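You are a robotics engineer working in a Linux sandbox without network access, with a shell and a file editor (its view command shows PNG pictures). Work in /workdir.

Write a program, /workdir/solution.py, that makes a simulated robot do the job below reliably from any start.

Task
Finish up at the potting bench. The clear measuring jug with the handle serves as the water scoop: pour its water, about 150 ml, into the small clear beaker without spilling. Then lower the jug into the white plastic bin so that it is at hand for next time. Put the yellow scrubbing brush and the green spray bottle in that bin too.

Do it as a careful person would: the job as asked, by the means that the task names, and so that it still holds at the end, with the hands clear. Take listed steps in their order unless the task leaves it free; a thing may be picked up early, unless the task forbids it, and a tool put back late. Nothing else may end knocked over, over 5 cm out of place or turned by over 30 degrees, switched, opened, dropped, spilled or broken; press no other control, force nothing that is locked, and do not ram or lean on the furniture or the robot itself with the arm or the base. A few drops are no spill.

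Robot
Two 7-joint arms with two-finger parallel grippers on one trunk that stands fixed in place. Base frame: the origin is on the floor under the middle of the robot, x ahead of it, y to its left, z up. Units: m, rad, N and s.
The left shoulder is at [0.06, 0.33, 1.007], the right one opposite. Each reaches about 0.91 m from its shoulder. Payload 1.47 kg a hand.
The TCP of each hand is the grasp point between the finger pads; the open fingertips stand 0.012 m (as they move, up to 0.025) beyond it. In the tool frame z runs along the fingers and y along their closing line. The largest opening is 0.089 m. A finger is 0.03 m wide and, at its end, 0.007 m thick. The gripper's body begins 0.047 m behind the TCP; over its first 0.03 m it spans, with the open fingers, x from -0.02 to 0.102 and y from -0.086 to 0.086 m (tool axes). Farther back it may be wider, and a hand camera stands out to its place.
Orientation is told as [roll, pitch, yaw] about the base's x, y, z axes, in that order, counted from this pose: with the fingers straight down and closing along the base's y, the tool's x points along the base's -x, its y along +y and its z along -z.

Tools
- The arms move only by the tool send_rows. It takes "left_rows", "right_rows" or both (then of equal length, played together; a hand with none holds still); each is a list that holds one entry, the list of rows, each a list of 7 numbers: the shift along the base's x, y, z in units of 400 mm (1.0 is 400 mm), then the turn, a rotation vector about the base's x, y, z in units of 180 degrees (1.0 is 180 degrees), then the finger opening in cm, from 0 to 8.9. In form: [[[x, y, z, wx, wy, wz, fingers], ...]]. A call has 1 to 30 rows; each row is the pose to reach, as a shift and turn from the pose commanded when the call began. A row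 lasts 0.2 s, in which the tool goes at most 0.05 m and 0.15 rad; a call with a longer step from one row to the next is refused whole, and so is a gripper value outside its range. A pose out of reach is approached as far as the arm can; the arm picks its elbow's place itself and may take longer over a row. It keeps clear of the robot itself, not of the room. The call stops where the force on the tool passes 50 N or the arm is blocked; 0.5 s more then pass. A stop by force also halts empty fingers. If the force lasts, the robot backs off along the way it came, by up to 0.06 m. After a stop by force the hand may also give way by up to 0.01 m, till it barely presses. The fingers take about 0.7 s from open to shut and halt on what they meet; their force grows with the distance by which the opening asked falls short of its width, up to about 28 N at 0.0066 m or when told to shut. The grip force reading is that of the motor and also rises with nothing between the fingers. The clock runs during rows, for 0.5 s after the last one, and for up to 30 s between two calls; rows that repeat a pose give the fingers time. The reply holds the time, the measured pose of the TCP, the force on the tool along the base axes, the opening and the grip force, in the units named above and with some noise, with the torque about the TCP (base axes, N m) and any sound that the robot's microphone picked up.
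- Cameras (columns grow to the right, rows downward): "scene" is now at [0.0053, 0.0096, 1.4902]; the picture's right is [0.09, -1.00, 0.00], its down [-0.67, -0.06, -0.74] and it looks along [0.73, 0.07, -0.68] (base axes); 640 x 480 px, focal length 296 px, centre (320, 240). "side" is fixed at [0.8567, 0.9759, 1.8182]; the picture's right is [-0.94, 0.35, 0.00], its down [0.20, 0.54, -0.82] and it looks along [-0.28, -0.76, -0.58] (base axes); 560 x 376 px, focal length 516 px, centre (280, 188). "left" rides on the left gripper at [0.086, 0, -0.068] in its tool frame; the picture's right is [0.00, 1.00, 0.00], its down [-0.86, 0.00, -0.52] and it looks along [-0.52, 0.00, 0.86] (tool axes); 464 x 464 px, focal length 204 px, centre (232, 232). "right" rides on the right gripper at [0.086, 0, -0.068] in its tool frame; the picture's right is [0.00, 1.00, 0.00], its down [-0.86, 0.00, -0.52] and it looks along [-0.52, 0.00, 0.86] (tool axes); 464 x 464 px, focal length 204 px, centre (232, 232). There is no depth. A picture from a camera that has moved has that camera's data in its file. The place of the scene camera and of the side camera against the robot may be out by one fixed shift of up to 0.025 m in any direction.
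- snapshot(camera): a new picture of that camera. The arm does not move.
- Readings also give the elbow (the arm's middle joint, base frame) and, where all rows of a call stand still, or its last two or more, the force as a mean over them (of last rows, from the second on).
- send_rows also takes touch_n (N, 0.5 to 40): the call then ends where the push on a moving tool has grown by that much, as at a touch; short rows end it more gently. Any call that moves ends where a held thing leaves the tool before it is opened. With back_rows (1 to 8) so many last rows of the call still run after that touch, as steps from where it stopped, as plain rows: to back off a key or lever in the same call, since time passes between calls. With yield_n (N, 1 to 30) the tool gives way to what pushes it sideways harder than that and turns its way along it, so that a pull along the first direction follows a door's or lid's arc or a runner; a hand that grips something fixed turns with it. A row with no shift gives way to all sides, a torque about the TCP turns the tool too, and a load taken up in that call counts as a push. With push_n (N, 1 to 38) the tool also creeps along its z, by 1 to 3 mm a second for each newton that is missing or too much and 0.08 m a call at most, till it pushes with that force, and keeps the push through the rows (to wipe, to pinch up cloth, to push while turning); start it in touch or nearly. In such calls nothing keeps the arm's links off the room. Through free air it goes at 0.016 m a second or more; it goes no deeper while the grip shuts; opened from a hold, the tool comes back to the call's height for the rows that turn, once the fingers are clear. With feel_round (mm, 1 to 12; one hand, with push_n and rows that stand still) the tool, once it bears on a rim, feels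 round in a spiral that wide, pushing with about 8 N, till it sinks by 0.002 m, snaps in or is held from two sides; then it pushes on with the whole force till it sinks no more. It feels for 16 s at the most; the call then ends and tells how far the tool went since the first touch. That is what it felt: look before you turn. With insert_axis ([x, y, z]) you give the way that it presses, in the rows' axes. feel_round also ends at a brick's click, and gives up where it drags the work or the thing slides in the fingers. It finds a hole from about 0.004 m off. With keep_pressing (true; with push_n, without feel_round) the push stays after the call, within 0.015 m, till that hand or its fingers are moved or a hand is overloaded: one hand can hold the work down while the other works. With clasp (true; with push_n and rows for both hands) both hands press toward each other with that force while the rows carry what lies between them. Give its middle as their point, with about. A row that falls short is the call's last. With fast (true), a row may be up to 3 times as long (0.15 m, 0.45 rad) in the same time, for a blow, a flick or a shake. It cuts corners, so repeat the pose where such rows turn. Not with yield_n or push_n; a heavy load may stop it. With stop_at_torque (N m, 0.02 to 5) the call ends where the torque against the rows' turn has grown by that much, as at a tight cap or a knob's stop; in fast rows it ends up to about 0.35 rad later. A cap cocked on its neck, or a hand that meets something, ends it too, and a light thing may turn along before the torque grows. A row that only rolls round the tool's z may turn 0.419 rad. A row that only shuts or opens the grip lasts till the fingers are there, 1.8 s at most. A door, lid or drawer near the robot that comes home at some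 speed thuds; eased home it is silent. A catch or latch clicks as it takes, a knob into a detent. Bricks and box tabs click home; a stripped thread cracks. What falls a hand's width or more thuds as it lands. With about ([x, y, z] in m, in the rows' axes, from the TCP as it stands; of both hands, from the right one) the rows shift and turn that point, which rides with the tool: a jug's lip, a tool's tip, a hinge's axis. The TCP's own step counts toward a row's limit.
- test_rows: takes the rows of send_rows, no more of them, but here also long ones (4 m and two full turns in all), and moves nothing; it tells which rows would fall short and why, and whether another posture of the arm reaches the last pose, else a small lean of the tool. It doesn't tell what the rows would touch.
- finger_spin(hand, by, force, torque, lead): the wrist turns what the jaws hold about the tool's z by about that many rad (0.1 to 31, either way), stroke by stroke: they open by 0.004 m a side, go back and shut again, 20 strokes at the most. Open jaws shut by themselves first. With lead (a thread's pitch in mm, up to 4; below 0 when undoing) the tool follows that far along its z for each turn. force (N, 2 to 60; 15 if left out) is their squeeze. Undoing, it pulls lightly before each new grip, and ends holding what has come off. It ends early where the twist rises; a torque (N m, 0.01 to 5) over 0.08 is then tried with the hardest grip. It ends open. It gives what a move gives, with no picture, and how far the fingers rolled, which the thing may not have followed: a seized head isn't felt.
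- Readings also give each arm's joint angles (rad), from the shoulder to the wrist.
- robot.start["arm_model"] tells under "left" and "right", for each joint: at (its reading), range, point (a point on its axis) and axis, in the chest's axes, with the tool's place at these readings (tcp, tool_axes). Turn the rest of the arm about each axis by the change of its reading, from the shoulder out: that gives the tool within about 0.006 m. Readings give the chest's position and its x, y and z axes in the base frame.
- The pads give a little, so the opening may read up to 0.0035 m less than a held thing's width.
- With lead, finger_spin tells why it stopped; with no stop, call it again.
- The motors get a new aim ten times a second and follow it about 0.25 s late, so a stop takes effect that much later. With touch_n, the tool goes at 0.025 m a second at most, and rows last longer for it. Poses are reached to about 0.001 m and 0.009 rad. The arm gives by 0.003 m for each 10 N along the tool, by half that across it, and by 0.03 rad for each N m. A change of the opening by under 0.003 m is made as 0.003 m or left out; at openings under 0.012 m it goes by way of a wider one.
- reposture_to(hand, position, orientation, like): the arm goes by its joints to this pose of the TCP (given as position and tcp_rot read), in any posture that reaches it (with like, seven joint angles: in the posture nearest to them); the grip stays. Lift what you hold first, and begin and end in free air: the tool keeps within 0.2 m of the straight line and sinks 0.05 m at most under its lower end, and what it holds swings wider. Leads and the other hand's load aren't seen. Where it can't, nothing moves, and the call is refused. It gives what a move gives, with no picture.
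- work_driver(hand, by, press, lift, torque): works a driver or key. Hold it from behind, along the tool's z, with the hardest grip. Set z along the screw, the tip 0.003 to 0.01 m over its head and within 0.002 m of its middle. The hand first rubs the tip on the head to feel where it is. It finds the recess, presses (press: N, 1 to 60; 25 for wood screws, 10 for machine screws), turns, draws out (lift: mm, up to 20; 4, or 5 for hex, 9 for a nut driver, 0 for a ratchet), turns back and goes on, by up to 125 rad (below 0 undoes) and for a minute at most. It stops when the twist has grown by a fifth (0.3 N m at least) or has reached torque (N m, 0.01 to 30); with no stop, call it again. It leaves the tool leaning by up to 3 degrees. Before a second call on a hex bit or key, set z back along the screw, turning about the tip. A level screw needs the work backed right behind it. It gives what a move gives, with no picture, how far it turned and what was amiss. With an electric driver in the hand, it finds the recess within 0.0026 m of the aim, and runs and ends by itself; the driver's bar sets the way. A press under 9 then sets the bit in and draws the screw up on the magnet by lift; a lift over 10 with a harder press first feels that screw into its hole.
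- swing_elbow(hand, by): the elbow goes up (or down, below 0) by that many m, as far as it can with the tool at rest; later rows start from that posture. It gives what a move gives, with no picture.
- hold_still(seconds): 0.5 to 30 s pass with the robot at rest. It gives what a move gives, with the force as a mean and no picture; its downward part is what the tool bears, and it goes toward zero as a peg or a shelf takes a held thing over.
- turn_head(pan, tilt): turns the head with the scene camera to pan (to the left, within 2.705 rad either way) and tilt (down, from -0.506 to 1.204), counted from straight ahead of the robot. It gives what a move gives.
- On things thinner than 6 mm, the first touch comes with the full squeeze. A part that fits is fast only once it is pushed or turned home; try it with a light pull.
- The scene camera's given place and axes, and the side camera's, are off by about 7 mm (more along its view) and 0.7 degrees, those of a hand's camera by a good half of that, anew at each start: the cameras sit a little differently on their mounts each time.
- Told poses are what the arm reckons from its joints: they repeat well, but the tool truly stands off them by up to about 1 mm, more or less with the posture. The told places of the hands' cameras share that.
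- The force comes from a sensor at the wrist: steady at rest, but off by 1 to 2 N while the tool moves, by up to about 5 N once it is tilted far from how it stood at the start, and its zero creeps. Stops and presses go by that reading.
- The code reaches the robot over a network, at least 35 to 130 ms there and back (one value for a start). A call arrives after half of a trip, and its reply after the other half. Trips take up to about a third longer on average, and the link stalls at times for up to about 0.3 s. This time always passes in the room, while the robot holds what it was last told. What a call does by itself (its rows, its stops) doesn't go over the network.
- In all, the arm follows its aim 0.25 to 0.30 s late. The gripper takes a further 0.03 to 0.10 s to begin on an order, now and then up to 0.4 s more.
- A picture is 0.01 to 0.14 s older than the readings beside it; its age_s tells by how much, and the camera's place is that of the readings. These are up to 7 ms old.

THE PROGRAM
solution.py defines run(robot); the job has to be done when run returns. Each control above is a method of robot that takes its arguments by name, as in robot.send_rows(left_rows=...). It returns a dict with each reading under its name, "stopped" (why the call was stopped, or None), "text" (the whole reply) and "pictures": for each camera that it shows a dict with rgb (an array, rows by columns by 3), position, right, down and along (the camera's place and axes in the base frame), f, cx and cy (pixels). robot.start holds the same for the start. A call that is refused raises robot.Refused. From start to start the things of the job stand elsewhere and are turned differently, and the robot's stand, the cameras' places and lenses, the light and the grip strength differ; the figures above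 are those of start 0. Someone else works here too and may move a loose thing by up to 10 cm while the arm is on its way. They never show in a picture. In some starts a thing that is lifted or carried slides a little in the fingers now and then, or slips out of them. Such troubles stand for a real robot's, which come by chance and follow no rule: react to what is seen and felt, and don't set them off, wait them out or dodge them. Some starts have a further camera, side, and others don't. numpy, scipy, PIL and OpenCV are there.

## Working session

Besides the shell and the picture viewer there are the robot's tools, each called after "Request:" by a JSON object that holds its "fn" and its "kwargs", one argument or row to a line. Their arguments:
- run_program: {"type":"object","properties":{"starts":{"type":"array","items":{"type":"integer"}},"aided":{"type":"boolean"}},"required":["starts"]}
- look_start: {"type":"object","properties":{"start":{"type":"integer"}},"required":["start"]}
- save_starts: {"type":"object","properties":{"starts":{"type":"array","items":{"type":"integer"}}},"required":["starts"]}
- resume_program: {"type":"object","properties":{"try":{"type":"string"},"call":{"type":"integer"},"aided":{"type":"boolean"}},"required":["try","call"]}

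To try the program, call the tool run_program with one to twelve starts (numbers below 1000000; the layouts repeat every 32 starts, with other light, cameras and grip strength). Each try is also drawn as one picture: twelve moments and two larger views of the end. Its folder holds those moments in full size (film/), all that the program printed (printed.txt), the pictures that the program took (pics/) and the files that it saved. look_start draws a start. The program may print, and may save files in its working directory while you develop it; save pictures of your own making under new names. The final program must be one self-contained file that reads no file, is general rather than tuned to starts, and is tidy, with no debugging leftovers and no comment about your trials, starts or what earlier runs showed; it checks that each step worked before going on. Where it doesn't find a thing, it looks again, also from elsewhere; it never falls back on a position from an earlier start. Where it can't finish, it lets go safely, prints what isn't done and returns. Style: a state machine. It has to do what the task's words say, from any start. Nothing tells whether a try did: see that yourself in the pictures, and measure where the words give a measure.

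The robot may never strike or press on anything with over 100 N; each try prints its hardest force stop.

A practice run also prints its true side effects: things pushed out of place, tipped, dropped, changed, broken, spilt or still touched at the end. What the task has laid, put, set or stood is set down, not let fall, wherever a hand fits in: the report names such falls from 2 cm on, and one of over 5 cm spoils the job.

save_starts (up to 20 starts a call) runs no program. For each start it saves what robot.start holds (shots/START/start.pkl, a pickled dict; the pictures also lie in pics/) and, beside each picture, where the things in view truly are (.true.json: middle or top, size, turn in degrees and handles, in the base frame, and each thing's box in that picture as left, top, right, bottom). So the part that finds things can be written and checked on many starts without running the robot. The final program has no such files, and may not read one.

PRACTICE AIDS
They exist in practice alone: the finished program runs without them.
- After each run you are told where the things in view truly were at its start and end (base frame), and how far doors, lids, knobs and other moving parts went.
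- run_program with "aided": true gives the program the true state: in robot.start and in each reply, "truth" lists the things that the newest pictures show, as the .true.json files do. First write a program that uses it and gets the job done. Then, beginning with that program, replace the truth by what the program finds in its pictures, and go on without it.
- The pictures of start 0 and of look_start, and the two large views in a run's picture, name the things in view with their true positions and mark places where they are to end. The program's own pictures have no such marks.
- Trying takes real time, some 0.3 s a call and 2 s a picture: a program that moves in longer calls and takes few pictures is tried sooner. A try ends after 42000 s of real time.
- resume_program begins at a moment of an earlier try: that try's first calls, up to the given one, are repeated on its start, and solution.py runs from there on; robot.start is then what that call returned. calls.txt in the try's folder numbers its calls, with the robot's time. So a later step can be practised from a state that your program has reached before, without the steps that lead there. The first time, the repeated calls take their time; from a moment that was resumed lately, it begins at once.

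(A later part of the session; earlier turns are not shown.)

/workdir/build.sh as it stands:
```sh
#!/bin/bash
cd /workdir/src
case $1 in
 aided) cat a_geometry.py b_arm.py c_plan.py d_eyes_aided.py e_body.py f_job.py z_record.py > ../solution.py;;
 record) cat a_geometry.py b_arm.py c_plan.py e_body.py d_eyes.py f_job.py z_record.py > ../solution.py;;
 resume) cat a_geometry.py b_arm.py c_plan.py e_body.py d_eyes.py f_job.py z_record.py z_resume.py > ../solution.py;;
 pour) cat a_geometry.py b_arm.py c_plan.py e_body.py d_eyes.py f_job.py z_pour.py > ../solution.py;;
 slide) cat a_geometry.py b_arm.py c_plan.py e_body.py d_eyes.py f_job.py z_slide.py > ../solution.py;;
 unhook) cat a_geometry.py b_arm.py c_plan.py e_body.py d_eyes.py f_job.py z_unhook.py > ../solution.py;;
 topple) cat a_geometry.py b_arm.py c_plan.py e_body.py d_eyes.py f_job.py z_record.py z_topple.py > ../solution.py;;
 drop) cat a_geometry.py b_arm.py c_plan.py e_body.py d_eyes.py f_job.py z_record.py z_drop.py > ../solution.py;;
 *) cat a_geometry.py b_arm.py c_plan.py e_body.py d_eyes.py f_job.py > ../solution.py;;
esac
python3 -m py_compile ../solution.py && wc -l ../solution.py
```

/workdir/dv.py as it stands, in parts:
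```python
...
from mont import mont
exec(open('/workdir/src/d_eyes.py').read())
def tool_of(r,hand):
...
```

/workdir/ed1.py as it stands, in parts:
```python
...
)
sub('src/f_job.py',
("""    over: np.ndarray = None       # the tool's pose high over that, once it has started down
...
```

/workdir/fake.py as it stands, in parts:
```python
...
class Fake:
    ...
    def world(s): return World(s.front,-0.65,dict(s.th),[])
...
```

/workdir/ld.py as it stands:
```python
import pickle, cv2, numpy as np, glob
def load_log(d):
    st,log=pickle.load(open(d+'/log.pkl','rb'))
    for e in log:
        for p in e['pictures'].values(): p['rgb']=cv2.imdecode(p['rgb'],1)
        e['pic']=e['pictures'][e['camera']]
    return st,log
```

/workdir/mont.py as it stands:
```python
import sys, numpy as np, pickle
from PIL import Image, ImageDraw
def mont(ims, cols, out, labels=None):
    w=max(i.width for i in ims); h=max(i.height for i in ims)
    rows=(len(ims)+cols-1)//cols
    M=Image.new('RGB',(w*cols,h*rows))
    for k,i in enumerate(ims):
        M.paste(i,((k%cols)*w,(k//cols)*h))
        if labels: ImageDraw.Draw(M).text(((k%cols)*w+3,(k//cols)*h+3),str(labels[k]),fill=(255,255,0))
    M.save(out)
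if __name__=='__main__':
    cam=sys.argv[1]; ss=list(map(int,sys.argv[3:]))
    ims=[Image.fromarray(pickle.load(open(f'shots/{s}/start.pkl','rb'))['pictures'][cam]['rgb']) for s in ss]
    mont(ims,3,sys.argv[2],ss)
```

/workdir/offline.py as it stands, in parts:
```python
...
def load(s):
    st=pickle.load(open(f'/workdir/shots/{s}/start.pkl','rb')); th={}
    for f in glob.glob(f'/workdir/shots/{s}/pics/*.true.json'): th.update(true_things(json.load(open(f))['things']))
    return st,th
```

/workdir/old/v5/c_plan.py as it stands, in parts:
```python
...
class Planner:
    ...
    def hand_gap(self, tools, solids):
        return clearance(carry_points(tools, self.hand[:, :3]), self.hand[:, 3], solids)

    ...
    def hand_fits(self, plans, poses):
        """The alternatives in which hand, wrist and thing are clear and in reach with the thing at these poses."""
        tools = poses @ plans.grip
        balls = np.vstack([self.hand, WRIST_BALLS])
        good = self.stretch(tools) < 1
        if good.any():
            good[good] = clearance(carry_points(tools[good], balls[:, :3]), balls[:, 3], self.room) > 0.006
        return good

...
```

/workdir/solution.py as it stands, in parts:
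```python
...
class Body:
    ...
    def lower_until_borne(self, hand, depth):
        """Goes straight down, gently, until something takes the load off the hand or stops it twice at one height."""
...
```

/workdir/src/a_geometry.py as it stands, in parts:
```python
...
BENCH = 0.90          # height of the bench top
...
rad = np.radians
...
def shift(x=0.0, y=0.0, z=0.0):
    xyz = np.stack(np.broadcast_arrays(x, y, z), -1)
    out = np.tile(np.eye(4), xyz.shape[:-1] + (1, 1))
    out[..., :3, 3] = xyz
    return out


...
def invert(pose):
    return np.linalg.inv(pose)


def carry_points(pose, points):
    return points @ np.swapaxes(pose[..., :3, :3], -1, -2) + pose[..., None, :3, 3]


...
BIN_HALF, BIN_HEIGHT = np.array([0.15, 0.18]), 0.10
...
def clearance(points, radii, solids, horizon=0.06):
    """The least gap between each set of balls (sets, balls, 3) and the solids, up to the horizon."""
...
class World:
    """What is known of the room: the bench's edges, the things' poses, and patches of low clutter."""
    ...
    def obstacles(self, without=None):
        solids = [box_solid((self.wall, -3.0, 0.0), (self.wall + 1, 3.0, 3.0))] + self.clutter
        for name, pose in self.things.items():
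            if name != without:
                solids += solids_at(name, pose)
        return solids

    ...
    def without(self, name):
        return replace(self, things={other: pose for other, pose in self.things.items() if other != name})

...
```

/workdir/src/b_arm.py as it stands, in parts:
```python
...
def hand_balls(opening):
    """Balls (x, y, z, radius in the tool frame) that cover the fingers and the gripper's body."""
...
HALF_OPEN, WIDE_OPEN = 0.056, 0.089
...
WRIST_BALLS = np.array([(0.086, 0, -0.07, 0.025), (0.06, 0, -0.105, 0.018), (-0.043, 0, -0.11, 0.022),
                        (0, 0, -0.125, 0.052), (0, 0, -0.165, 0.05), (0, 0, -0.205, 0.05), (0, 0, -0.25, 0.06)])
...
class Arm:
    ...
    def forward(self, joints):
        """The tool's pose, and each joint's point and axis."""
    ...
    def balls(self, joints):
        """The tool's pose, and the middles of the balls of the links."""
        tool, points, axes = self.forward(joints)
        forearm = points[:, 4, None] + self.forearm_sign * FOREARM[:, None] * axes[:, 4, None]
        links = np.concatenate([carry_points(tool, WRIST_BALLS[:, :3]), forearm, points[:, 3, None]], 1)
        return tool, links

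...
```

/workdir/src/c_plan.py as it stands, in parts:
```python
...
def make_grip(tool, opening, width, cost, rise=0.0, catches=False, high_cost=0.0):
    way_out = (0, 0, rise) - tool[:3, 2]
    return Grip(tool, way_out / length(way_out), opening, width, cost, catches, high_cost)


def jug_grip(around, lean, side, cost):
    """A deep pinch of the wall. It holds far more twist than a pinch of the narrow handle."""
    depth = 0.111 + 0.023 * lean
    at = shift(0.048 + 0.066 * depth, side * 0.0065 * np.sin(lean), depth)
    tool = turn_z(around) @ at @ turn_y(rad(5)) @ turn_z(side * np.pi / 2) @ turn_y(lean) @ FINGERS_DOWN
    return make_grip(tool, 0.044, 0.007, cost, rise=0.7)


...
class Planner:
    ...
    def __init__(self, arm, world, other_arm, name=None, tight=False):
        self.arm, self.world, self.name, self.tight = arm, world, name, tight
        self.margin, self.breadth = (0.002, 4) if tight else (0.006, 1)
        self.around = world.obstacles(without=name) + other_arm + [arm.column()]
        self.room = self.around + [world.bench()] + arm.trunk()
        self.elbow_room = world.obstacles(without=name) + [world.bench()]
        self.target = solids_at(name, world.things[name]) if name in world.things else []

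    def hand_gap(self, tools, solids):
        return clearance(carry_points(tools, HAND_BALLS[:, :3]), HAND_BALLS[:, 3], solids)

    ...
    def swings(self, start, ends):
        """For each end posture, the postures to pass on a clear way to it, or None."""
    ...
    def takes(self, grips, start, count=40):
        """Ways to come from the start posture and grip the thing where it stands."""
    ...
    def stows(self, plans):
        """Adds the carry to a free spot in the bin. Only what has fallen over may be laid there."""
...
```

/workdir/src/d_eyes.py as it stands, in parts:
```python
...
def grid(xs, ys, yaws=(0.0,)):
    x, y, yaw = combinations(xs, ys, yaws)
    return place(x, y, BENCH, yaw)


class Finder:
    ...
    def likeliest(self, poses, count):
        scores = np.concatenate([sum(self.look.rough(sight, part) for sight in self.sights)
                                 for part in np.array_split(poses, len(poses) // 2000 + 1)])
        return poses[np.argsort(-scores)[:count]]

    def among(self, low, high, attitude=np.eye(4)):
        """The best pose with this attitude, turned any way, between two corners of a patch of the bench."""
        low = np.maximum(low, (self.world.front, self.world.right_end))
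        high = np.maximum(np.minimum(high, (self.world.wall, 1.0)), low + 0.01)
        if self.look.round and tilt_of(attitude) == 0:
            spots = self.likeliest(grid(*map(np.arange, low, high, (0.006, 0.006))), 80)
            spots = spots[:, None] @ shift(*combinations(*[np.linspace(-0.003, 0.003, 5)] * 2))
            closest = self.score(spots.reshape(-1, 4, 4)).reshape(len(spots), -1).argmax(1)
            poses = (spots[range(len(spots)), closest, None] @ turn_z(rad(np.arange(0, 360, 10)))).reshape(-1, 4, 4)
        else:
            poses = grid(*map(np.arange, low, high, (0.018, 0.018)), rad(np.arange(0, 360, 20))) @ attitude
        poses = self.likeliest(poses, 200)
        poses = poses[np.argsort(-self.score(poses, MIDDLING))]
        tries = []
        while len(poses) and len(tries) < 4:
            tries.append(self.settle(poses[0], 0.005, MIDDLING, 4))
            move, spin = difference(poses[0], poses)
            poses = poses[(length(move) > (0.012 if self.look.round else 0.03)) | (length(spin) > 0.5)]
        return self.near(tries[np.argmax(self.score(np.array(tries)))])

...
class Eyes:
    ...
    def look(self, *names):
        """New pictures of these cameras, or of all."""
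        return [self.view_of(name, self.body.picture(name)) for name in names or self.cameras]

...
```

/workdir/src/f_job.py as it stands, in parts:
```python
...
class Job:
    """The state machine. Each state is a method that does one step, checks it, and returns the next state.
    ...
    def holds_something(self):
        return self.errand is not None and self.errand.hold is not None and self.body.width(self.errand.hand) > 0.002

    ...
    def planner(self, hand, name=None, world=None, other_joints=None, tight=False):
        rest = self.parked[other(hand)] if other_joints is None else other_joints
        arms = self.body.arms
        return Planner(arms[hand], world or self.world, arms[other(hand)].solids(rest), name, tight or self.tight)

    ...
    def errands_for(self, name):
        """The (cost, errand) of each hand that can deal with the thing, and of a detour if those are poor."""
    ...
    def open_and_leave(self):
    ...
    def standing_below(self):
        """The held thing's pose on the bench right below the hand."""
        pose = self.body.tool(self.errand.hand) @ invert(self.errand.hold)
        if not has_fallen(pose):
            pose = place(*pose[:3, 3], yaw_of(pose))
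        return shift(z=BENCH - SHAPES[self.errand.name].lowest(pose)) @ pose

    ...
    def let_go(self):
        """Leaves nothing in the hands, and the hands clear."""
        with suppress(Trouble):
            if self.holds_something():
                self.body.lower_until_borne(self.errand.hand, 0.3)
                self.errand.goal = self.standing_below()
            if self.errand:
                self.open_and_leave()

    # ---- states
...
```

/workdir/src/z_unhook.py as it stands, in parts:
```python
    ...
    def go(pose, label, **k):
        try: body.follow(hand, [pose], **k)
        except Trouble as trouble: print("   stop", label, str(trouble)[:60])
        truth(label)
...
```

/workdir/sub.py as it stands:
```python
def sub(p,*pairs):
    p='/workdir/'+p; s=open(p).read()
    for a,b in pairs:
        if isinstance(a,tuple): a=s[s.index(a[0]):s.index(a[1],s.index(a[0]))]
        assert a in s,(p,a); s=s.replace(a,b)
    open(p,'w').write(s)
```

```bash
cd /workdir && export OMP_NUM_THREADS=1 && rm -rf old/src_v13a && cp -r src old/src_v13a && python3 - <<'E'
from sub import sub
sub('src/d_eyes.py',
("""            poses = grid(*map(np.arange, low, high, (0.018, 0.018)), rad(np.arange(0, 360, 20))) @ attitude
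        poses = self.likeliest(poses, 200)
""",
"""            poses = grid(*map(np.arange, low, high, (0.018, 0.018)), rad(np.arange(0, 360, 20))) @ attitude
            if self.look.round:
                between = grid(*np.outer((0.006, 0.006, rad(7)), (-1, 0, 1)))
                poses = self.likeliest(self.in_the_open(poses), 600)
                poses = (poses[:, None] @ invert(attitude) @ shift(z=-BENCH) @ between @ attitude).reshape(-1, 4, 4)
        poses = self.likeliest(poses, 200)
"""),
("""    def among(self, low, high, attitude=np.eye(4)):
""",
"""    def in_the_open(self, poses):
        \"\"\"The poses away from other things and out of the bin, whose edges can look like those of a lying jug.\"\"\"
        bin_block = [(pose, np.r_[BIN_HALF, BIN_HEIGHT], 0.0) for name, pose in self.world.things.items()
                     if name == "bin"]
        gap = clearance(carry_points(poses, self.shape.middle), 0.0, self.world.obstacles(self.name) + bin_block)
        return poses[gap >= min(0.035, gap.max())]

    def among(self, low, high, attitude=np.eye(4)):
"""))
E
(timeout 570 python3 ev_jug.py 0 > /tmp/j0.txt 2>&1 & timeout 570 python3 ev_jug.py 1 > /tmp/j1.txt 2>&1; wait); sort /tmp/j0.txt /tmp/j1.txt
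```

```text
017_start16 193 z 0.95 true q 0.34 s 112 err 9/0 | found q 0.34 s 112 err 9/0 at [0.706 0.151] 9s
017_start16 253 z 0.95 true q 0.33 s 103 err 3/0 | found q 0.33 s 111 err 13/0 at [0.707 0.154] 9s
017_start16 296 z 0.95 true q 0.33 s 106 err 8/0 | found q 0.35 s 113 err 13/0 at [0.714 0.154] 10s
017_start16 54 z 0.95 true q 0.24 s 82 err 25/0 | found None 9s
017_start16 61 z 0.95 true q 0.39 s 133 err 5/0 | found q 0.38 s 133 err 5/0 at [0.707 0.049] 9s
017_start16 68 z 0.95 true q 0.36 s 114 err 3/0 | found q 0.35 s 81 err 86/-1 at [0.72  0.055] 9s
017_start22 54 z 0.95 true q 0.44 s 151 err 3/1 | found q 0.44 s 151 err 3/1 at [0.48  0.068] 10s
017_start24 139 z 0.95 true q 0.47 s 143 err 6/0 | found q 0.47 s 143 err 6/0 at [0.506 0.248] 9s
017_start24 53 z 0.95 true q 0.40 s 120 err 5/1 | found q 0.40 s 120 err 5/1 at [0.545 0.215] 9s
017_start24 92 z 0.95 true q 0.42 s 129 err 4/1 | found q 0.42 s 129 err 4/0 at [0.544 0.214] 10s
017_start24 99 z 0.95 true q 0.43 s 142 err 6/0 | found q 0.43 s 142 err 5/1 at [0.544 0.216] 10s
017_start25 54 z 0.05 true q 0.12 s 32 err 907/3 | found None 9s
017_start25 61 z 0.05 true q 0.13 s 19 err 900/0 | found None 9s
017_start25 68 z 0.05 true q 0.09 s 23 err 898/0 | found q 0.28 s 87 err 900/1 at [ 0.486 -0.109] 9s
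017_start25 75 z 0.05 true q 0.12 s 22 err 900/1 | found q 0.30 s 58 err 902/2 at [0.718 0.786] 9s
017_start26 54 z 0.05 true q 0.17 s 31 err 904/-3 | found q 0.34 s 65 err 903/3 at [0.693 0.04 ] 9s
017_start27 83 z 0.95 true q 0.42 s 117 err 3/0 | found q 0.42 s 117 err 3/0 at [0.451 0.177] 10s
017_start28 55 z 0.95 true q 0.48 s 156 err 5/-1 | found q 0.48 s 157 err 5/-1 at [0.585 0.176] 10s
048_start1 50 z 0.05 true q 0.18 s 9 err 903/0 | found None 10s
048_start1 57 z 0.05 true q 0.02 s 1 err 898/0 | found None 9s
048_start13 51 z 0.95 true q 0.41 s 136 err 6/2 | found q 0.41 s 136 err 6/2 at [0.413 0.231] 10s
048_start13 58 z 0.95 true q 0.44 s 84 err 2/1 | found q 0.43 s 129 err 487/3 at [ 0.452 -0.175] 10s
048_start21 114 z 0.95 true q 0.49 s 112 err 6/0 | found q 0.50 s 114 err 5/0 at [0.447 0.326] 9s
048_start21 53 z 0.95 true q 0.52 s 120 err 5/1 | found q 0.52 s 120 err 5/1 at [0.488 0.37 ] 10s
048_start5 51 z 0.96 true q 0.41 s 95 err 90/1 | found q 0.41 s 95 err 90/1 at [ 0.367 -0.233] 11s
048_start5 58 z 0.96 true q 0.36 s 62 err 87/1 | found q 0.35 s 86 err 266/2 at [ 0.611 -0.164] 11s
048_start8 52 z 0.95 true q 0.41 s 119 err 6/0 | found q 0.41 s 119 err 5/0 at [0.4   0.266] 10s
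```

```bash
cd /workdir && export OMP_NUM_THREADS=1 && grep -c "did not get to its posture" runs/0[2-4]*/printed.txt | grep -v ":0"; python3 - <<'E'
from rv import *
for d,c in (('048_start8',55),('048_start21',117)):
    calls=pickle.load(open(f'runs/{d}/calls.pkl','rb'))
    for i in range(c-4,c+2):
        k=calls[i]; print(i+1,k['name'],{a:np.round(b,2).tolist() if not isinstance(b,str) else b for a,b in k['args'].items() if 'rows' not in a},k['tags'][1:4], k['errand'] and k['errand']['hand'])
E
grep -n -i "refus" runs/048_start8/calls.txt | head -5; sed -n 52,62p runs/048_start8/calls.txt | cut -c1-300
```

```text
runs/036_start1/printed.txt:2
runs/037_start9/printed.txt:5
runs/038_start1/printed.txt:1
runs/038_start9/printed.txt:1
runs/048_start13/printed.txt:88
runs/048_start21/printed.txt:1
runs/048_start8/printed.txt:9
52 snapshot {'camera': 'scene'} ['picture', 'look', 'look_for'] None
53 reposture_to {'hand': 'left', 'position': [0.3, 0.58, 1.28], 'orientation': [0.0, 0.9, 2.59], 'like': [-0.85, -0.34, -0.42, 1.71, 0.78, 1.87, -1.58]} ['swing', 'swing_to', 'approach'] right
54 send_rows {} ['send', 'set_fingers', 'approach'] right
55 hold_still {'seconds': 0.5} ['set_fingers', 'approach', 'run'] right
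56 hold_still {'seconds': 1.0} ['recover', 'run', 'run'] right
57 send_rows {} ['send', 'set_fingers', 'open_and_leave'] right
114 snapshot {'camera': 'scene'} ['picture', 'look', 'look_for'] None
115 reposture_to {'hand': 'left', 'position': [0.3, 0.58, 1.28], 'orientation': [0.0, 0.9, 2.59], 'like': [-0.85, -0.34, -0.42, 1.71, 0.78, 1.87, -1.58]} ['swing', 'swing_to', 'approach'] right
116 send_rows {} ['send', 'set_fingers', 'approach'] right
117 hold_still {'seconds': 0.5} ['set_fingers', 'approach', 'run'] right
118 hold_still {'seconds': 1.0} ['recover', 'run', 'run'] right
119 send_rows {} ['send', 'set_fingers', 'open_and_leave'] right
52 95.7 s snapshot
53 117.1 s reposture_to
54 118.3 s send_rows
55 119.4 s hold_still
56 121.1 s hold_still
57 121.9 s send_rows
58 123.0 s hold_still
59 126.2 s send_rows
60 127.9 s reposture_to
61 130.7 s send_rows
62 132.7 s send_rows
```

View /workdir/runs/048_start1/film.png

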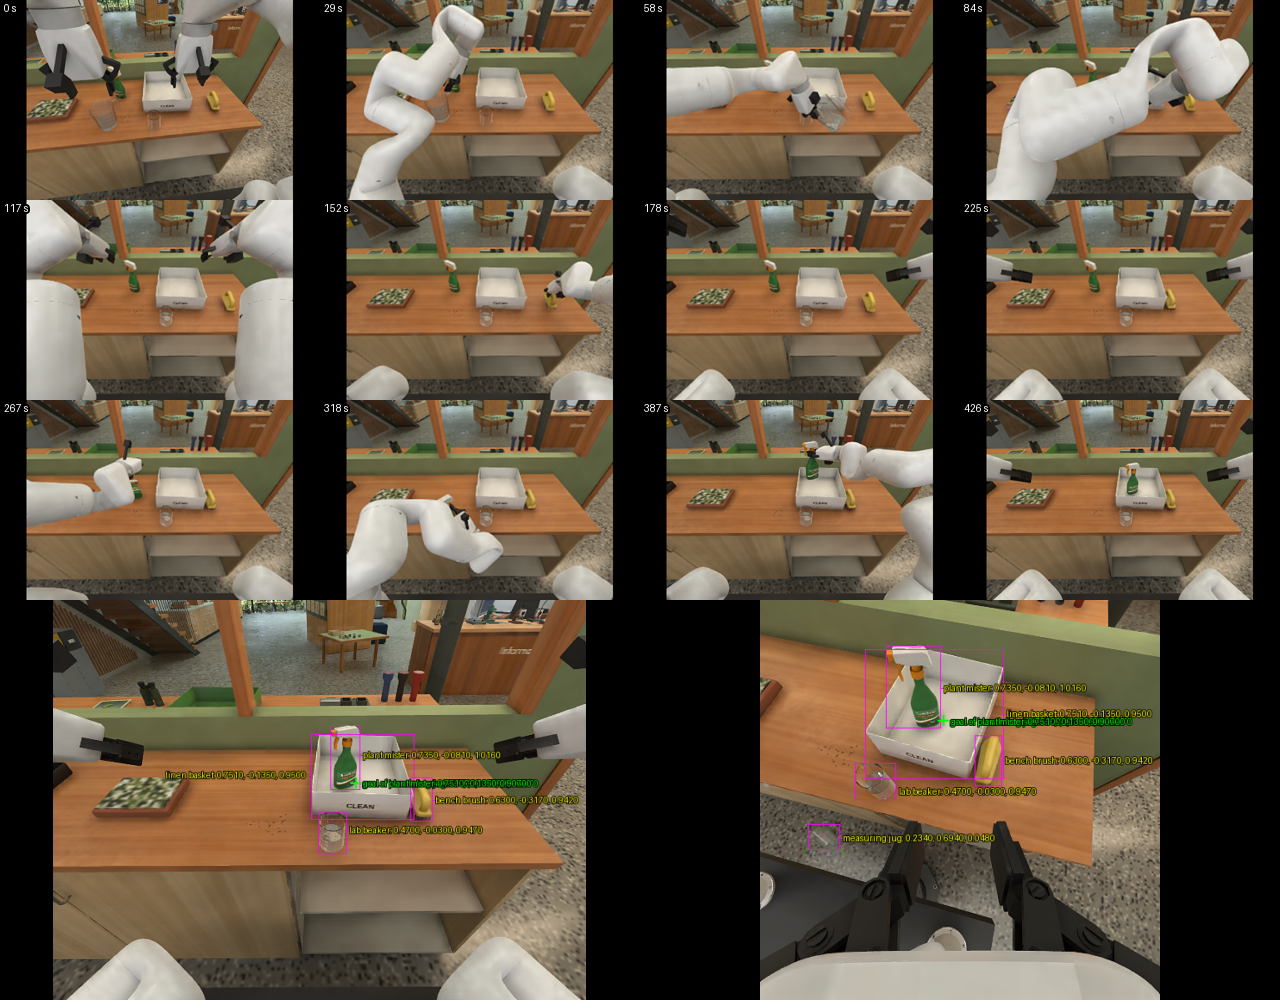

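```bash
cd /workdir && export OMP_NUM_THREADS=1 && cat land5.py | head -50; cat > br1.py <<'E'
from rv import *
def job_at(d,call):
    st,_=pickle.load(open(f'runs/{d}/log.pkl','rb')); calls=pickle.load(open(f'runs/{d}/calls.pkl','rb'))
    class R: start=st; Refused=Exception
    j=Job(R()); j.world=World(**calls[call]['world']); j.times_emptied,j.water_out=1,1.5
    return j,calls
if __name__=='__main__':
    j,calls=job_at('048_start1',-1)
    j.world=j.world.without('bottle').without('jug'); j.given_up={'jug':1,'bottle':1}
    w=j.world; print(invert(w.things['bin'])@w.things['brush'])
    j.tight=True; p=j.planner('right','brush'); G=j.grips['brush']
    tools=w.things['brush']@np.array([g.tool for g in G]); print((1000*p.hand_gap(tools,p.room)).round())
    t=p.takes(G,j.lookout['right'],8); print(len(t), len(p.stows(t)) if len(t) else 0)
    j,calls=job_at('048_start8',53)
    for cost,e in j.errands_for('jug'):
        arm=j.body.arms[e.hand]; print(cost,e.hand,e.hover,arm.forward(e.hover[None])[0][0], 'from',j.lookout[e.hand])
        s=np.linspace(0,1,11)[:,None]; q=j.lookout[e.hand]*(1-s)+e.hover*s; T,L=arm.balls(q); print(T[:,:3,3]); print(L[-1])
        print(j.planner(e.hand).swings(j.lookout[e.hand],e.hover[None]))
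E
timeout 500 python3 br1.py
```

```text
"""Follows the chain drag > raise for sampled landings."""
from land import *
worlds,inside=landings('bottle',int(sys.argv[1]),int(sys.argv[2])); job=new_job(worlds[0],'bottle'); res=[]
for i,w in enumerate(worlds):
    job.world=w; story=[]; t0=time.time()
    for k in range(4):
        best=None
        for job.tight in (False,True):
            for hand in HANDS:
                grips,ways=job.ways_on('bottle',hand,job.world)
                if len(ways) and (best is None or ways.cost.min()<best[0].cost): best=(ways.best(1)[0],hand)
            if best: break
        if not best: story.append('none'); break
        way,hand=best; Q=job.world.things['bottle']; c=lambda P:carry_points(P,np.array([[0,0,0.157]]))[0,:2].round(2)
        story.append(f"{'drag' if has_fallen(way.goal) else 'raise'} {hand[0]}{way.choice%5}{'T'*job.tight} {way.cost:.1f} {c(Q)}>{c(way.goal)} foot {way.goal[:2,3].round(2)} sw {np.degrees(wrap(yaw_of(way.goal)-yaw_of(Q))):.0f}")
        job.world=job.world.moved('bottle',shift(z=-BIN_FLOOR)@way.goal)
        if not has_fallen(way.goal): break
    res.append((story[-1].startswith('raise'),len(story)))
    if len(story)>1 or story[0]=='none': print(i,f'front {w.front:.2f}',' | '.join(story),f'{time.time()-t0:.0f}s',flush=True)
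import collections; print(collections.Counter(res))
[[ 0.042  0.999  0.    -0.191]
 [-0.999  0.042  0.     0.104]
 [ 0.     0.     1.    -0.   ]
 [ 0.     0.     0.     1.   ]]
[ -7. -12.  -1.  -6. -11.  -1.  -7. -11.  -2. -11. -12.  -2. -18. -14.  -3.  -7.  -2. -11.  -6.  -1. -11.  -7.  -1. -12. -11.  -2. -14. -15.  -2. -16. -59. -59. -58. -59. -59. -58. -59. -59. -58.
 -59. -59. -58.]
0 0
```

```bash
cd /workdir && export OMP_NUM_THREADS=1 && grep -n "HAND_BALLS\|HALF_OPEN" src/[a-f]_*.py fake.py | cut -c1-170; sed -i "s/j,calls=job_at('048_start8',53)/j,calls=job_at('048_start8',53); j.tight=True/" br1.py && timeout 500 python3 br1.py | tail -32; for d in 036_start1 037_start9 038_start1 038_start9; do echo == $d; grep -B4 "did not get to its posture" runs/$d/printed.txt | cut -c1-150 | head -8; done
```

```text
src/b_arm.py:19:HALF_OPEN, WIDE_OPEN = 0.056, 0.089
src/b_arm.py:20:HAND_BALLS = hand_balls(HALF_OPEN)
src/c_plan.py:51:        grips.append(make_grip(tool, HALF_OPEN, 0.0255, 0.015 * abs(lean - 10) + 0.15 * abs(roll), rise=0.5))
src/c_plan.py:69:        grips.append(make_grip(tool, HALF_OPEN if around < 50 else 0.046, 0.032, cost, catches=True))
src/c_plan.py:73:        grips.append(make_grip(tool, HALF_OPEN, 0.024, 3.5, rise=0.3, high_cost=16.0))
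src/c_plan.py:166:        return clearance(carry_points(tools, HAND_BALLS[:, :3]), HAND_BALLS[:, 3], solids)
src/c_plan.py:314:        balls = np.vstack([HAND_BALLS, WRIST_BALLS])
[ -7. -12.  -1.  -6. -11.  -1.  -7. -11.  -2. -11. -12.  -2. -18. -14.  -3.  -7.  -2. -11.  -6.  -1. -11.  -7.  -1. -12. -11.  -2. -14. -15.  -2. -16. -59. -59. -58. -59. -59. -58. -59. -59. -58.
 -59. -59. -58.]
0 0
5.471750726290712 right [ 0.912 -0.082  0.402  2.194 -1.357  0.431 -0.322] [[-0.799  0.058  0.598  0.238]
 [ 0.493  0.633  0.597  0.221]
 [-0.344  0.772 -0.535  1.053]
 [ 0.     0.     0.     1.   ]] from [-0.034 -1.112 -0.015  2.249  0.224  1.187 -0.29 ]
[[ 0.33  -0.3    1.29 ]
 [ 0.365 -0.288  1.275]
 [ 0.397 -0.265  1.263]
 [ 0.424 -0.228  1.251]
 [ 0.444 -0.177  1.238]
 [ 0.453 -0.115  1.222]
 [ 0.448 -0.044  1.201]
 [ 0.424  0.031  1.173]
 [ 0.381  0.105  1.139]
 [ 0.318  0.17   1.098]
 [ 0.238  0.221  1.053]]
[[ 0.128  0.221  1.061]
 [ 0.127  0.187  1.088]
 [ 0.207  0.134  1.126]
 [ 0.163  0.146  1.12 ]
 [ 0.14   0.122  1.141]
 [ 0.116  0.098  1.162]
 [ 0.089  0.071  1.187]
 [ 0.147  0.023  1.191]
 [ 0.129 -0.039  1.23 ]
 [ 0.112 -0.101  1.269]
 [ 0.094 -0.162  1.308]
 [ 0.077 -0.224  1.347]
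 [ 0.058 -0.298  1.303]]
[[array([ 0.912, -0.082,  0.402,  2.194, -1.357,  0.431, -0.322])]]
== 036_start1
   Trouble in set_down: the left hand was stopped: stopped in row 7 (left hand): the force on the tool changed by 
trial 4 around 45 left inject True
   Trouble in approach: the spray bottle has been moved
trial 4 around 25 right inject False
   Trouble in approach: the left arm did not get to its posture
trial 4 around 25 right inject False
   Trouble in approach: the left arm did not get to its posture
== 037_start9
   Trouble in set_down: nothing took the load off the left hand
   Trouble in set_down: nothing took the load off the left hand
   Trouble in set_down: nothing took the load off the left hand
    approach take bring put_back bring bring recover bring set_down recover bring set_down recover bring set_down recover bring set_down recover bring
broken the left arm did not get to its posture
--
  File "solution.py", line 1800, in swing_to
    self.body.swing(hand, posture)
== 038_start1
    approach take bring recover bring recover bring set_down check_place
trial 6 around 0 right inject False to bench
   Trouble in approach: the spray bottle has been moved
    approach recover
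broken the right arm did not get to its posture
== 038_start9
   left t=306 w=89 ([0.714, -0.122, 1.012], 'yaw', 145.0, 'tilt', 0, 'foot', [0.9, 1.125]) F [0.0, 0.2, -0.1]
   goal [ 0.7   -0.084  1.012] 150 
    approach take bring bring set_down check_place
trial 4 around 45 left inject True to bin
   Trouble in approach: the left arm did not get to its posture
```

```bash
cd /workdir && export OMP_NUM_THREADS=1 && python3 - <<'E'
from sub import sub
sub('src/b_arm.py',
("""HALF_OPEN, WIDE_OPEN = 0.056, 0.089
HAND_BALLS = hand_balls(HALF_OPEN)
""","""AJAR, HALF_OPEN, WIDE_OPEN = 0.044, 0.056, 0.089
"""))
sub('src/c_plan.py',
("make_grip(tool, 0.044, 0.007, cost, rise=0.7)","make_grip(tool, AJAR, 0.007, cost, rise=0.7)"),
("make_grip(tool, HALF_OPEN, 0.0255,","make_grip(tool, AJAR, 0.0255,"),
("""        self.margin, self.breadth = (0.002, 4) if tight else (0.006, 1)
""","""        self.margin, self.breadth = (0.002, 4) if tight else (0.006, 1)
        self.hand = hand_balls(AJAR if tight else HALF_OPEN)
"""),
("carry_points(tools, HAND_BALLS[:, :3]), HAND_BALLS[:, 3], solids)","carry_points(tools, self.hand[:, :3]), self.hand[:, 3], solids)"),
("np.vstack([HAND_BALLS, WRIST_BALLS])","np.vstack([self.hand, WRIST_BALLS])"))
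sub('src/f_job.py',
('''        """Leaves nothing in the hands, and the hands clear."""
        with suppress(Trouble):
            if self.holds_something():
                self.body.lower_until_borne(self.errand.hand, 0.3)
                self.errand.goal = self.standing_below()
            if self.errand:
                self.open_and_leave()
''','''        """Leaves nothing in the hands, and the hands clear. What is held is first lowered as far as it will go."""
        if self.holds_something():
            with suppress(Trouble):
                self.body.lower_until_borne(self.errand.hand, 0.3)
            self.errand.goal = self.standing_below()
        if self.errand:
            with suppress(Trouble):
                self.open_and_leave()
'''))
E
./build.sh; awk 'length>120' solution.py | wc -l; timeout 300 python3 br1.py | sed -n 5,8p; sed -n 1,30p fake.py | cut -c1-200
```

```text
2114 ../solution.py
0
[ -6. -18.   4.  -5. -17.   4.  -6. -17.   3.  -9. -18.   3. -12. -19.   1.  -6.   3. -17.  -5.   4. -17.  -6.   4. -18.  -8.   3. -19.  -9.   3. -16. -59. -58. -57. -59. -58. -57. -59. -58. -57.
 -59. -58. -57.]
31 200
5.471750726290712 right [ 0.912 -0.082  0.402  2.194 -1.357  0.431 -0.322] [[-0.799  0.058  0.598  0.238]
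"""Offline stand-in: kinematics + perfect eyes + injected troubles. usage: fake.py TROUBLE_LEVEL seeds..."""
import sys, pickle, json, glob, time, traceback
exec(open('/workdir/solution.py').read().split('_run = run')[0])
NAMES={'measuring jug':('jug',-0.015),'lab beaker':('beaker',0.002),'linen basket':('bin',0),'bench brush':('brush',0),'plant mister':('bottle',0.0075)}
def load(s):
    st=pickle.load(open(f'/workdir/shots/{s}/start.pkl','rb')); th={}
    for f in glob.glob(f'/workdir/shots/{s}/pics/*.true.json'):
        for t in json.load(open(f))['things']:
            if t['name'] in NAMES:
                n,dx=NAMES[t['name']]; th[n]=place(t['centre'][0],t['centre'][1],BENCH,rad(t['yaw']))@shift(dx,0,0)
    return st,th
FRONT=pickle.load(open('/workdir/v/front.pkl','rb'))
class Fake:
    class Refused(Exception): pass
    def __init__(s,seed,level):
        s.start,s.th=load(seed%32); s.front=FRONT[seed%32]; s.rng=np.random.default_rng(seed); s.level=level
        s.arms={h:Arm(s.start,h) for h in HANDS}; s.q={h:np.array(s.start[h+'_joint angles']) for h in HANDS}
        s.w={h:0.0888 for h in HANDS}; s.held=None; s.water=1.5; s.ev=[]; s.n=0; s.rows=0; s.pics=0; s.min_gap=(1,'')
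        s.budget={'slide':3,'slip':1,'move':1}
    def tool(s,h): return s.arms[h].forward(s.q[h][None])[0][0]
    def world(s): return World(s.front,-0.65,dict(s.th),[])
    def floor(s,n): return BENCH+BIN_FLOOR*s.world().within_walls(n,s.th[n],0.01)
    def reply(s,stopped=None):
        r={'stopped':stopped,'time_s':0}; s.n+=1
        for h in HANDS:
            T=s.tool(h); f=0
            if s.held and s.held[1]==h:
                n=s.held[0]; f=-{'jug':1.7+s.water,'brush':1.5,'bottle':5}[n]+5000*max(0,s.floor(n)-SHAPES[n].lowest(s.th[n]))
            r.update({h+'_position':T[:3,3],h+'_tcp_rot':Rotation.from_matrix((T@invert(FINGERS_DOWN))[:3,:3]).as_euler('xyz'),h+'_joint angles':s.q[h].copy(),h+'_width':s.w[h],h+'_mean force':[0,0,f]
        return r
```

```bash
cd /workdir && export OMP_NUM_THREADS=1 && (timeout 560 python3 fake.py 1 $(seq 100 111) > /tmp/f0.txt 2>&1 & timeout 560 python3 fake.py 1 $(seq 112 123) > /tmp/f1.txt 2>&1; wait); grep -hE "^[0-9]+ |Error|Traceback" /tmp/f0.txt /tmp/f1.txt | cut -c1-200; cp solution.py old/solution_v13_plain.py; rm -rf old/src_v13; cp -r src old/src_v13; tail -4 solution.py; grep -n -i "practice\|pickle\|open(" solution.py
```

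```text
100 OK [1, 1, 1] [] ['move brush', 'collarl[0.8  0.37]'] 2.3/12(1s) 3.8/7(1s) 2.3/2(0s) calls 89 rows 470 pics 44 8s
101 OK [1, 1, 1] [] ['collarr[ 0.84 -0.03]'] 1.2/11(7s) 2.9/10(3s) 2.2/2(0s) calls 89 rows 469 pics 43 30s
102 OK [1, 1, 3] [] ['collarl[0.71 0.15]', 'SLIP bottle lying', 'move beaker', 'collarl[0.79 0.16]', 'collarr[0.55 0.32]'] 1.9/11(3s) 2.6/9(2s) 3.6/4(0s) 3.2/3(0s) calls 141 rows 679 pics 62 28s set_d
103 OK [1, 1, 2] [] ['move brush', 'slide brush 0.005', 'collarl[0.91 0.28]', 'collarl[0.62 0.2 ]'] 1.6/11(24s) 1.2/9(6s) 1.0/9(7s) 1.0/1(0s) calls 119 rows 541 pics 59 65s
104 OK [1, 1, 1] [] ['collarl[0.83 0.25]'] 4.6/12(2s) 2.6/7(1s) 3.2/3(0s) calls 92 rows 496 pics 44 12s
105 OK [2, 1, 1] ['lying jug'] ['slide jug 0.020', 'move beaker', 'SLIP jug lying in bin', 'collarr[0.63 0.22]'] 1.0/6(2s) 1.8/6(1s) 1.9/2(0s) calls 116 rows 522 pics 55 37s set_down: the jug is no lo
106 OK [2, 1, 3] [] ['slide jug 0.008', 'move bottle', 'collarl[0.83 0.23]', 'SLIP bottle', 'collarl[0.67 0.29]'] 1.3/6(3s) 1.7/7(3s) 1.8/5(1s) 2.5/3(0s) 1.9/2(0s) calls 153 rows 643 pics 71 37s take:
107 OK [3, 1, 1] [] ['slide jug 0.020', 'SLIP jug', 'collarl[0.79 0.16]'] 2.1/11(1s) 2.5/7(1s) 2.3/2(0s) calls 139 rows 628 pics 68 18s pour: the jug has slid in the fingers. bring_to_beaker: the left
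108 OK [1, 1, 4] [] ['move brush', 'slide jug 0.008', 'slide brush 0.008', 'collarl[0.66 0.23]', 'SLIP bottle lying', 'collarr[ 0.43 -0.33]', 'collarr[ 0.43 -0.33]', 'slide bottle 0.020', 'collarr[ 0.
109 OK [2, 1, 1] [] ['slide jug 0.005', 'slide jug 0.005', 'SLIP jug in bin', 'slide jug 0.008', 'collarr[0.61 0.17]'] 1.3/11(2s) 1.0/9(5s) 2.8/8(1s) 2.1/2(0s) calls 116 rows 554 pics 54 37s set_down:
110 OK [1, 1, 1] [] ['slide jug 0.020', 'collarl[0.68 0.39]'] 2.1/8(2s) 1.1/5(0s) 2.8/3(0s) calls 91 rows 461 pics 44 18s
111 OK [1, 1, 2] [] ['move brush', 'slide jug 0.020', 'headl[0.86 0.36]', 'collarl[0.55 0.28]'] 1.5/9(3s) 1.0/8(3s) 1.8/7(1s) 2.1/2(0s) calls 116 rows 572 pics 58 25s
112 OK [1, 1, 1] [] ['slide jug 0.005', 'slide brush 0.020', 'collarl[0.71 0.29]'] 1.4/11(6s) 3.4/8(1s) 1.5/1(0s) calls 90 rows 457 pics 44 20s
113 OK [1, 1, 1] [] ['slide jug 0.008', 'move bin', 'collarl[0.6  0.26]', 'slide bottle 0.008'] 1.2/10(3s) 1.7/7(2s) 1.5/5(1s) 2.2/2(0s) calls 92 rows 476 pics 50 22s bring: the bin has been moved.
114 OK [3, 1, 1] [] ['slide jug 0.005', 'slide jug 0.020', 'SPILL 0.036', 'move bin', 'SLIP jug lying', 'slide brush 0.020', 'collarl[0.88 0.3 ]'] 1.0/11(2s) 1.3/9(1s) 3.5/8(1s) 2.9/3(0s) calls 134 ro
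115 OK [2, 1, 1] [] ['move jug', 'SLIP jug', 'collarl[0.7  0.38]'] 1.2/7(2s) 1.9/6(1s) 2.1/2(0s) calls 110 rows 541 pics 51 28s bring_to_beaker: the left hand was stopped: the held thing left the to
116 OK [3, 1, 1] [] ['slide jug 0.020', 'SLIP jug', 'collarl[0.81 0.33]', 'slide bottle 0.005'] 1.1/6(2s) 1.8/5(1s) 1.1/1(0s) calls 139 rows 614 pics 68 35s pour: the jug has slid in the fingers. pour
117 OK [2, 1, 1] [] ['SLIP jug', 'slide jug 0.008', 'slide brush 0.020', 'collarl[0.85 0.34]'] 1.6/11(3s) 4.4/8(1s) 1.8/2(0s) calls 108 rows 518 pics 51 21s bring_to_beaker: the left hand was stopped:
118 OK [2, 1, 1] [] ['SLIP jug', 'slide brush 0.005', 'collarl[0.67 0.14]', 'slide bottle 0.005'] 1.6/7(3s) 1.0/8(3s) 1.1/5(1s) 3.0/3(0s) 2.5/3(0s) calls 110 rows 500 pics 55 33s bring: the left hand 
119 OK [1, 1, 1] [] ['collarl[0.76 0.24]'] 3.5/10(2s) 2.8/6(1s) 2.6/3(0s) calls 91 rows 471 pics 44 15s
120 OK [1, 1, 1] [] ['collarl[0.69 0.22]', 'slide bottle 0.008'] 1.5/8(2s) 4.3/7(2s) 1.2/1(0s) 1.0/1(0s) calls 90 rows 479 pics 46 21s
121 OK [1, 1, 1] [] ['collarl[0.8  0.35]'] 1.1/8(2s) 1.9/6(1s) 1.7/2(0s) calls 91 rows 472 pics 44 19s
122 OK [2, 1, 1] [] ['SLIP jug lying', 'collarr[0.66 0.1 ]'] 4.5/15(10s) 2.2/10(4s) 1.8/2(0s) calls 113 rows 545 pics 50 41s draw_in: the left hand was stopped: the held thing left the tool.
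123 OK [1, 1, 1] [] ['slide brush 0.020', 'collarr[0.58 0.26]'] 1.7/10(2s) 1.3/6(3s) 1.7/2(0s) calls 90 rows 448 pics 44 24s


def run(robot):
    Job(robot).run()
1340:    def in_the_open(self, poses):
1360:                poses = self.likeliest(self.in_the_open(poses), 600)
```

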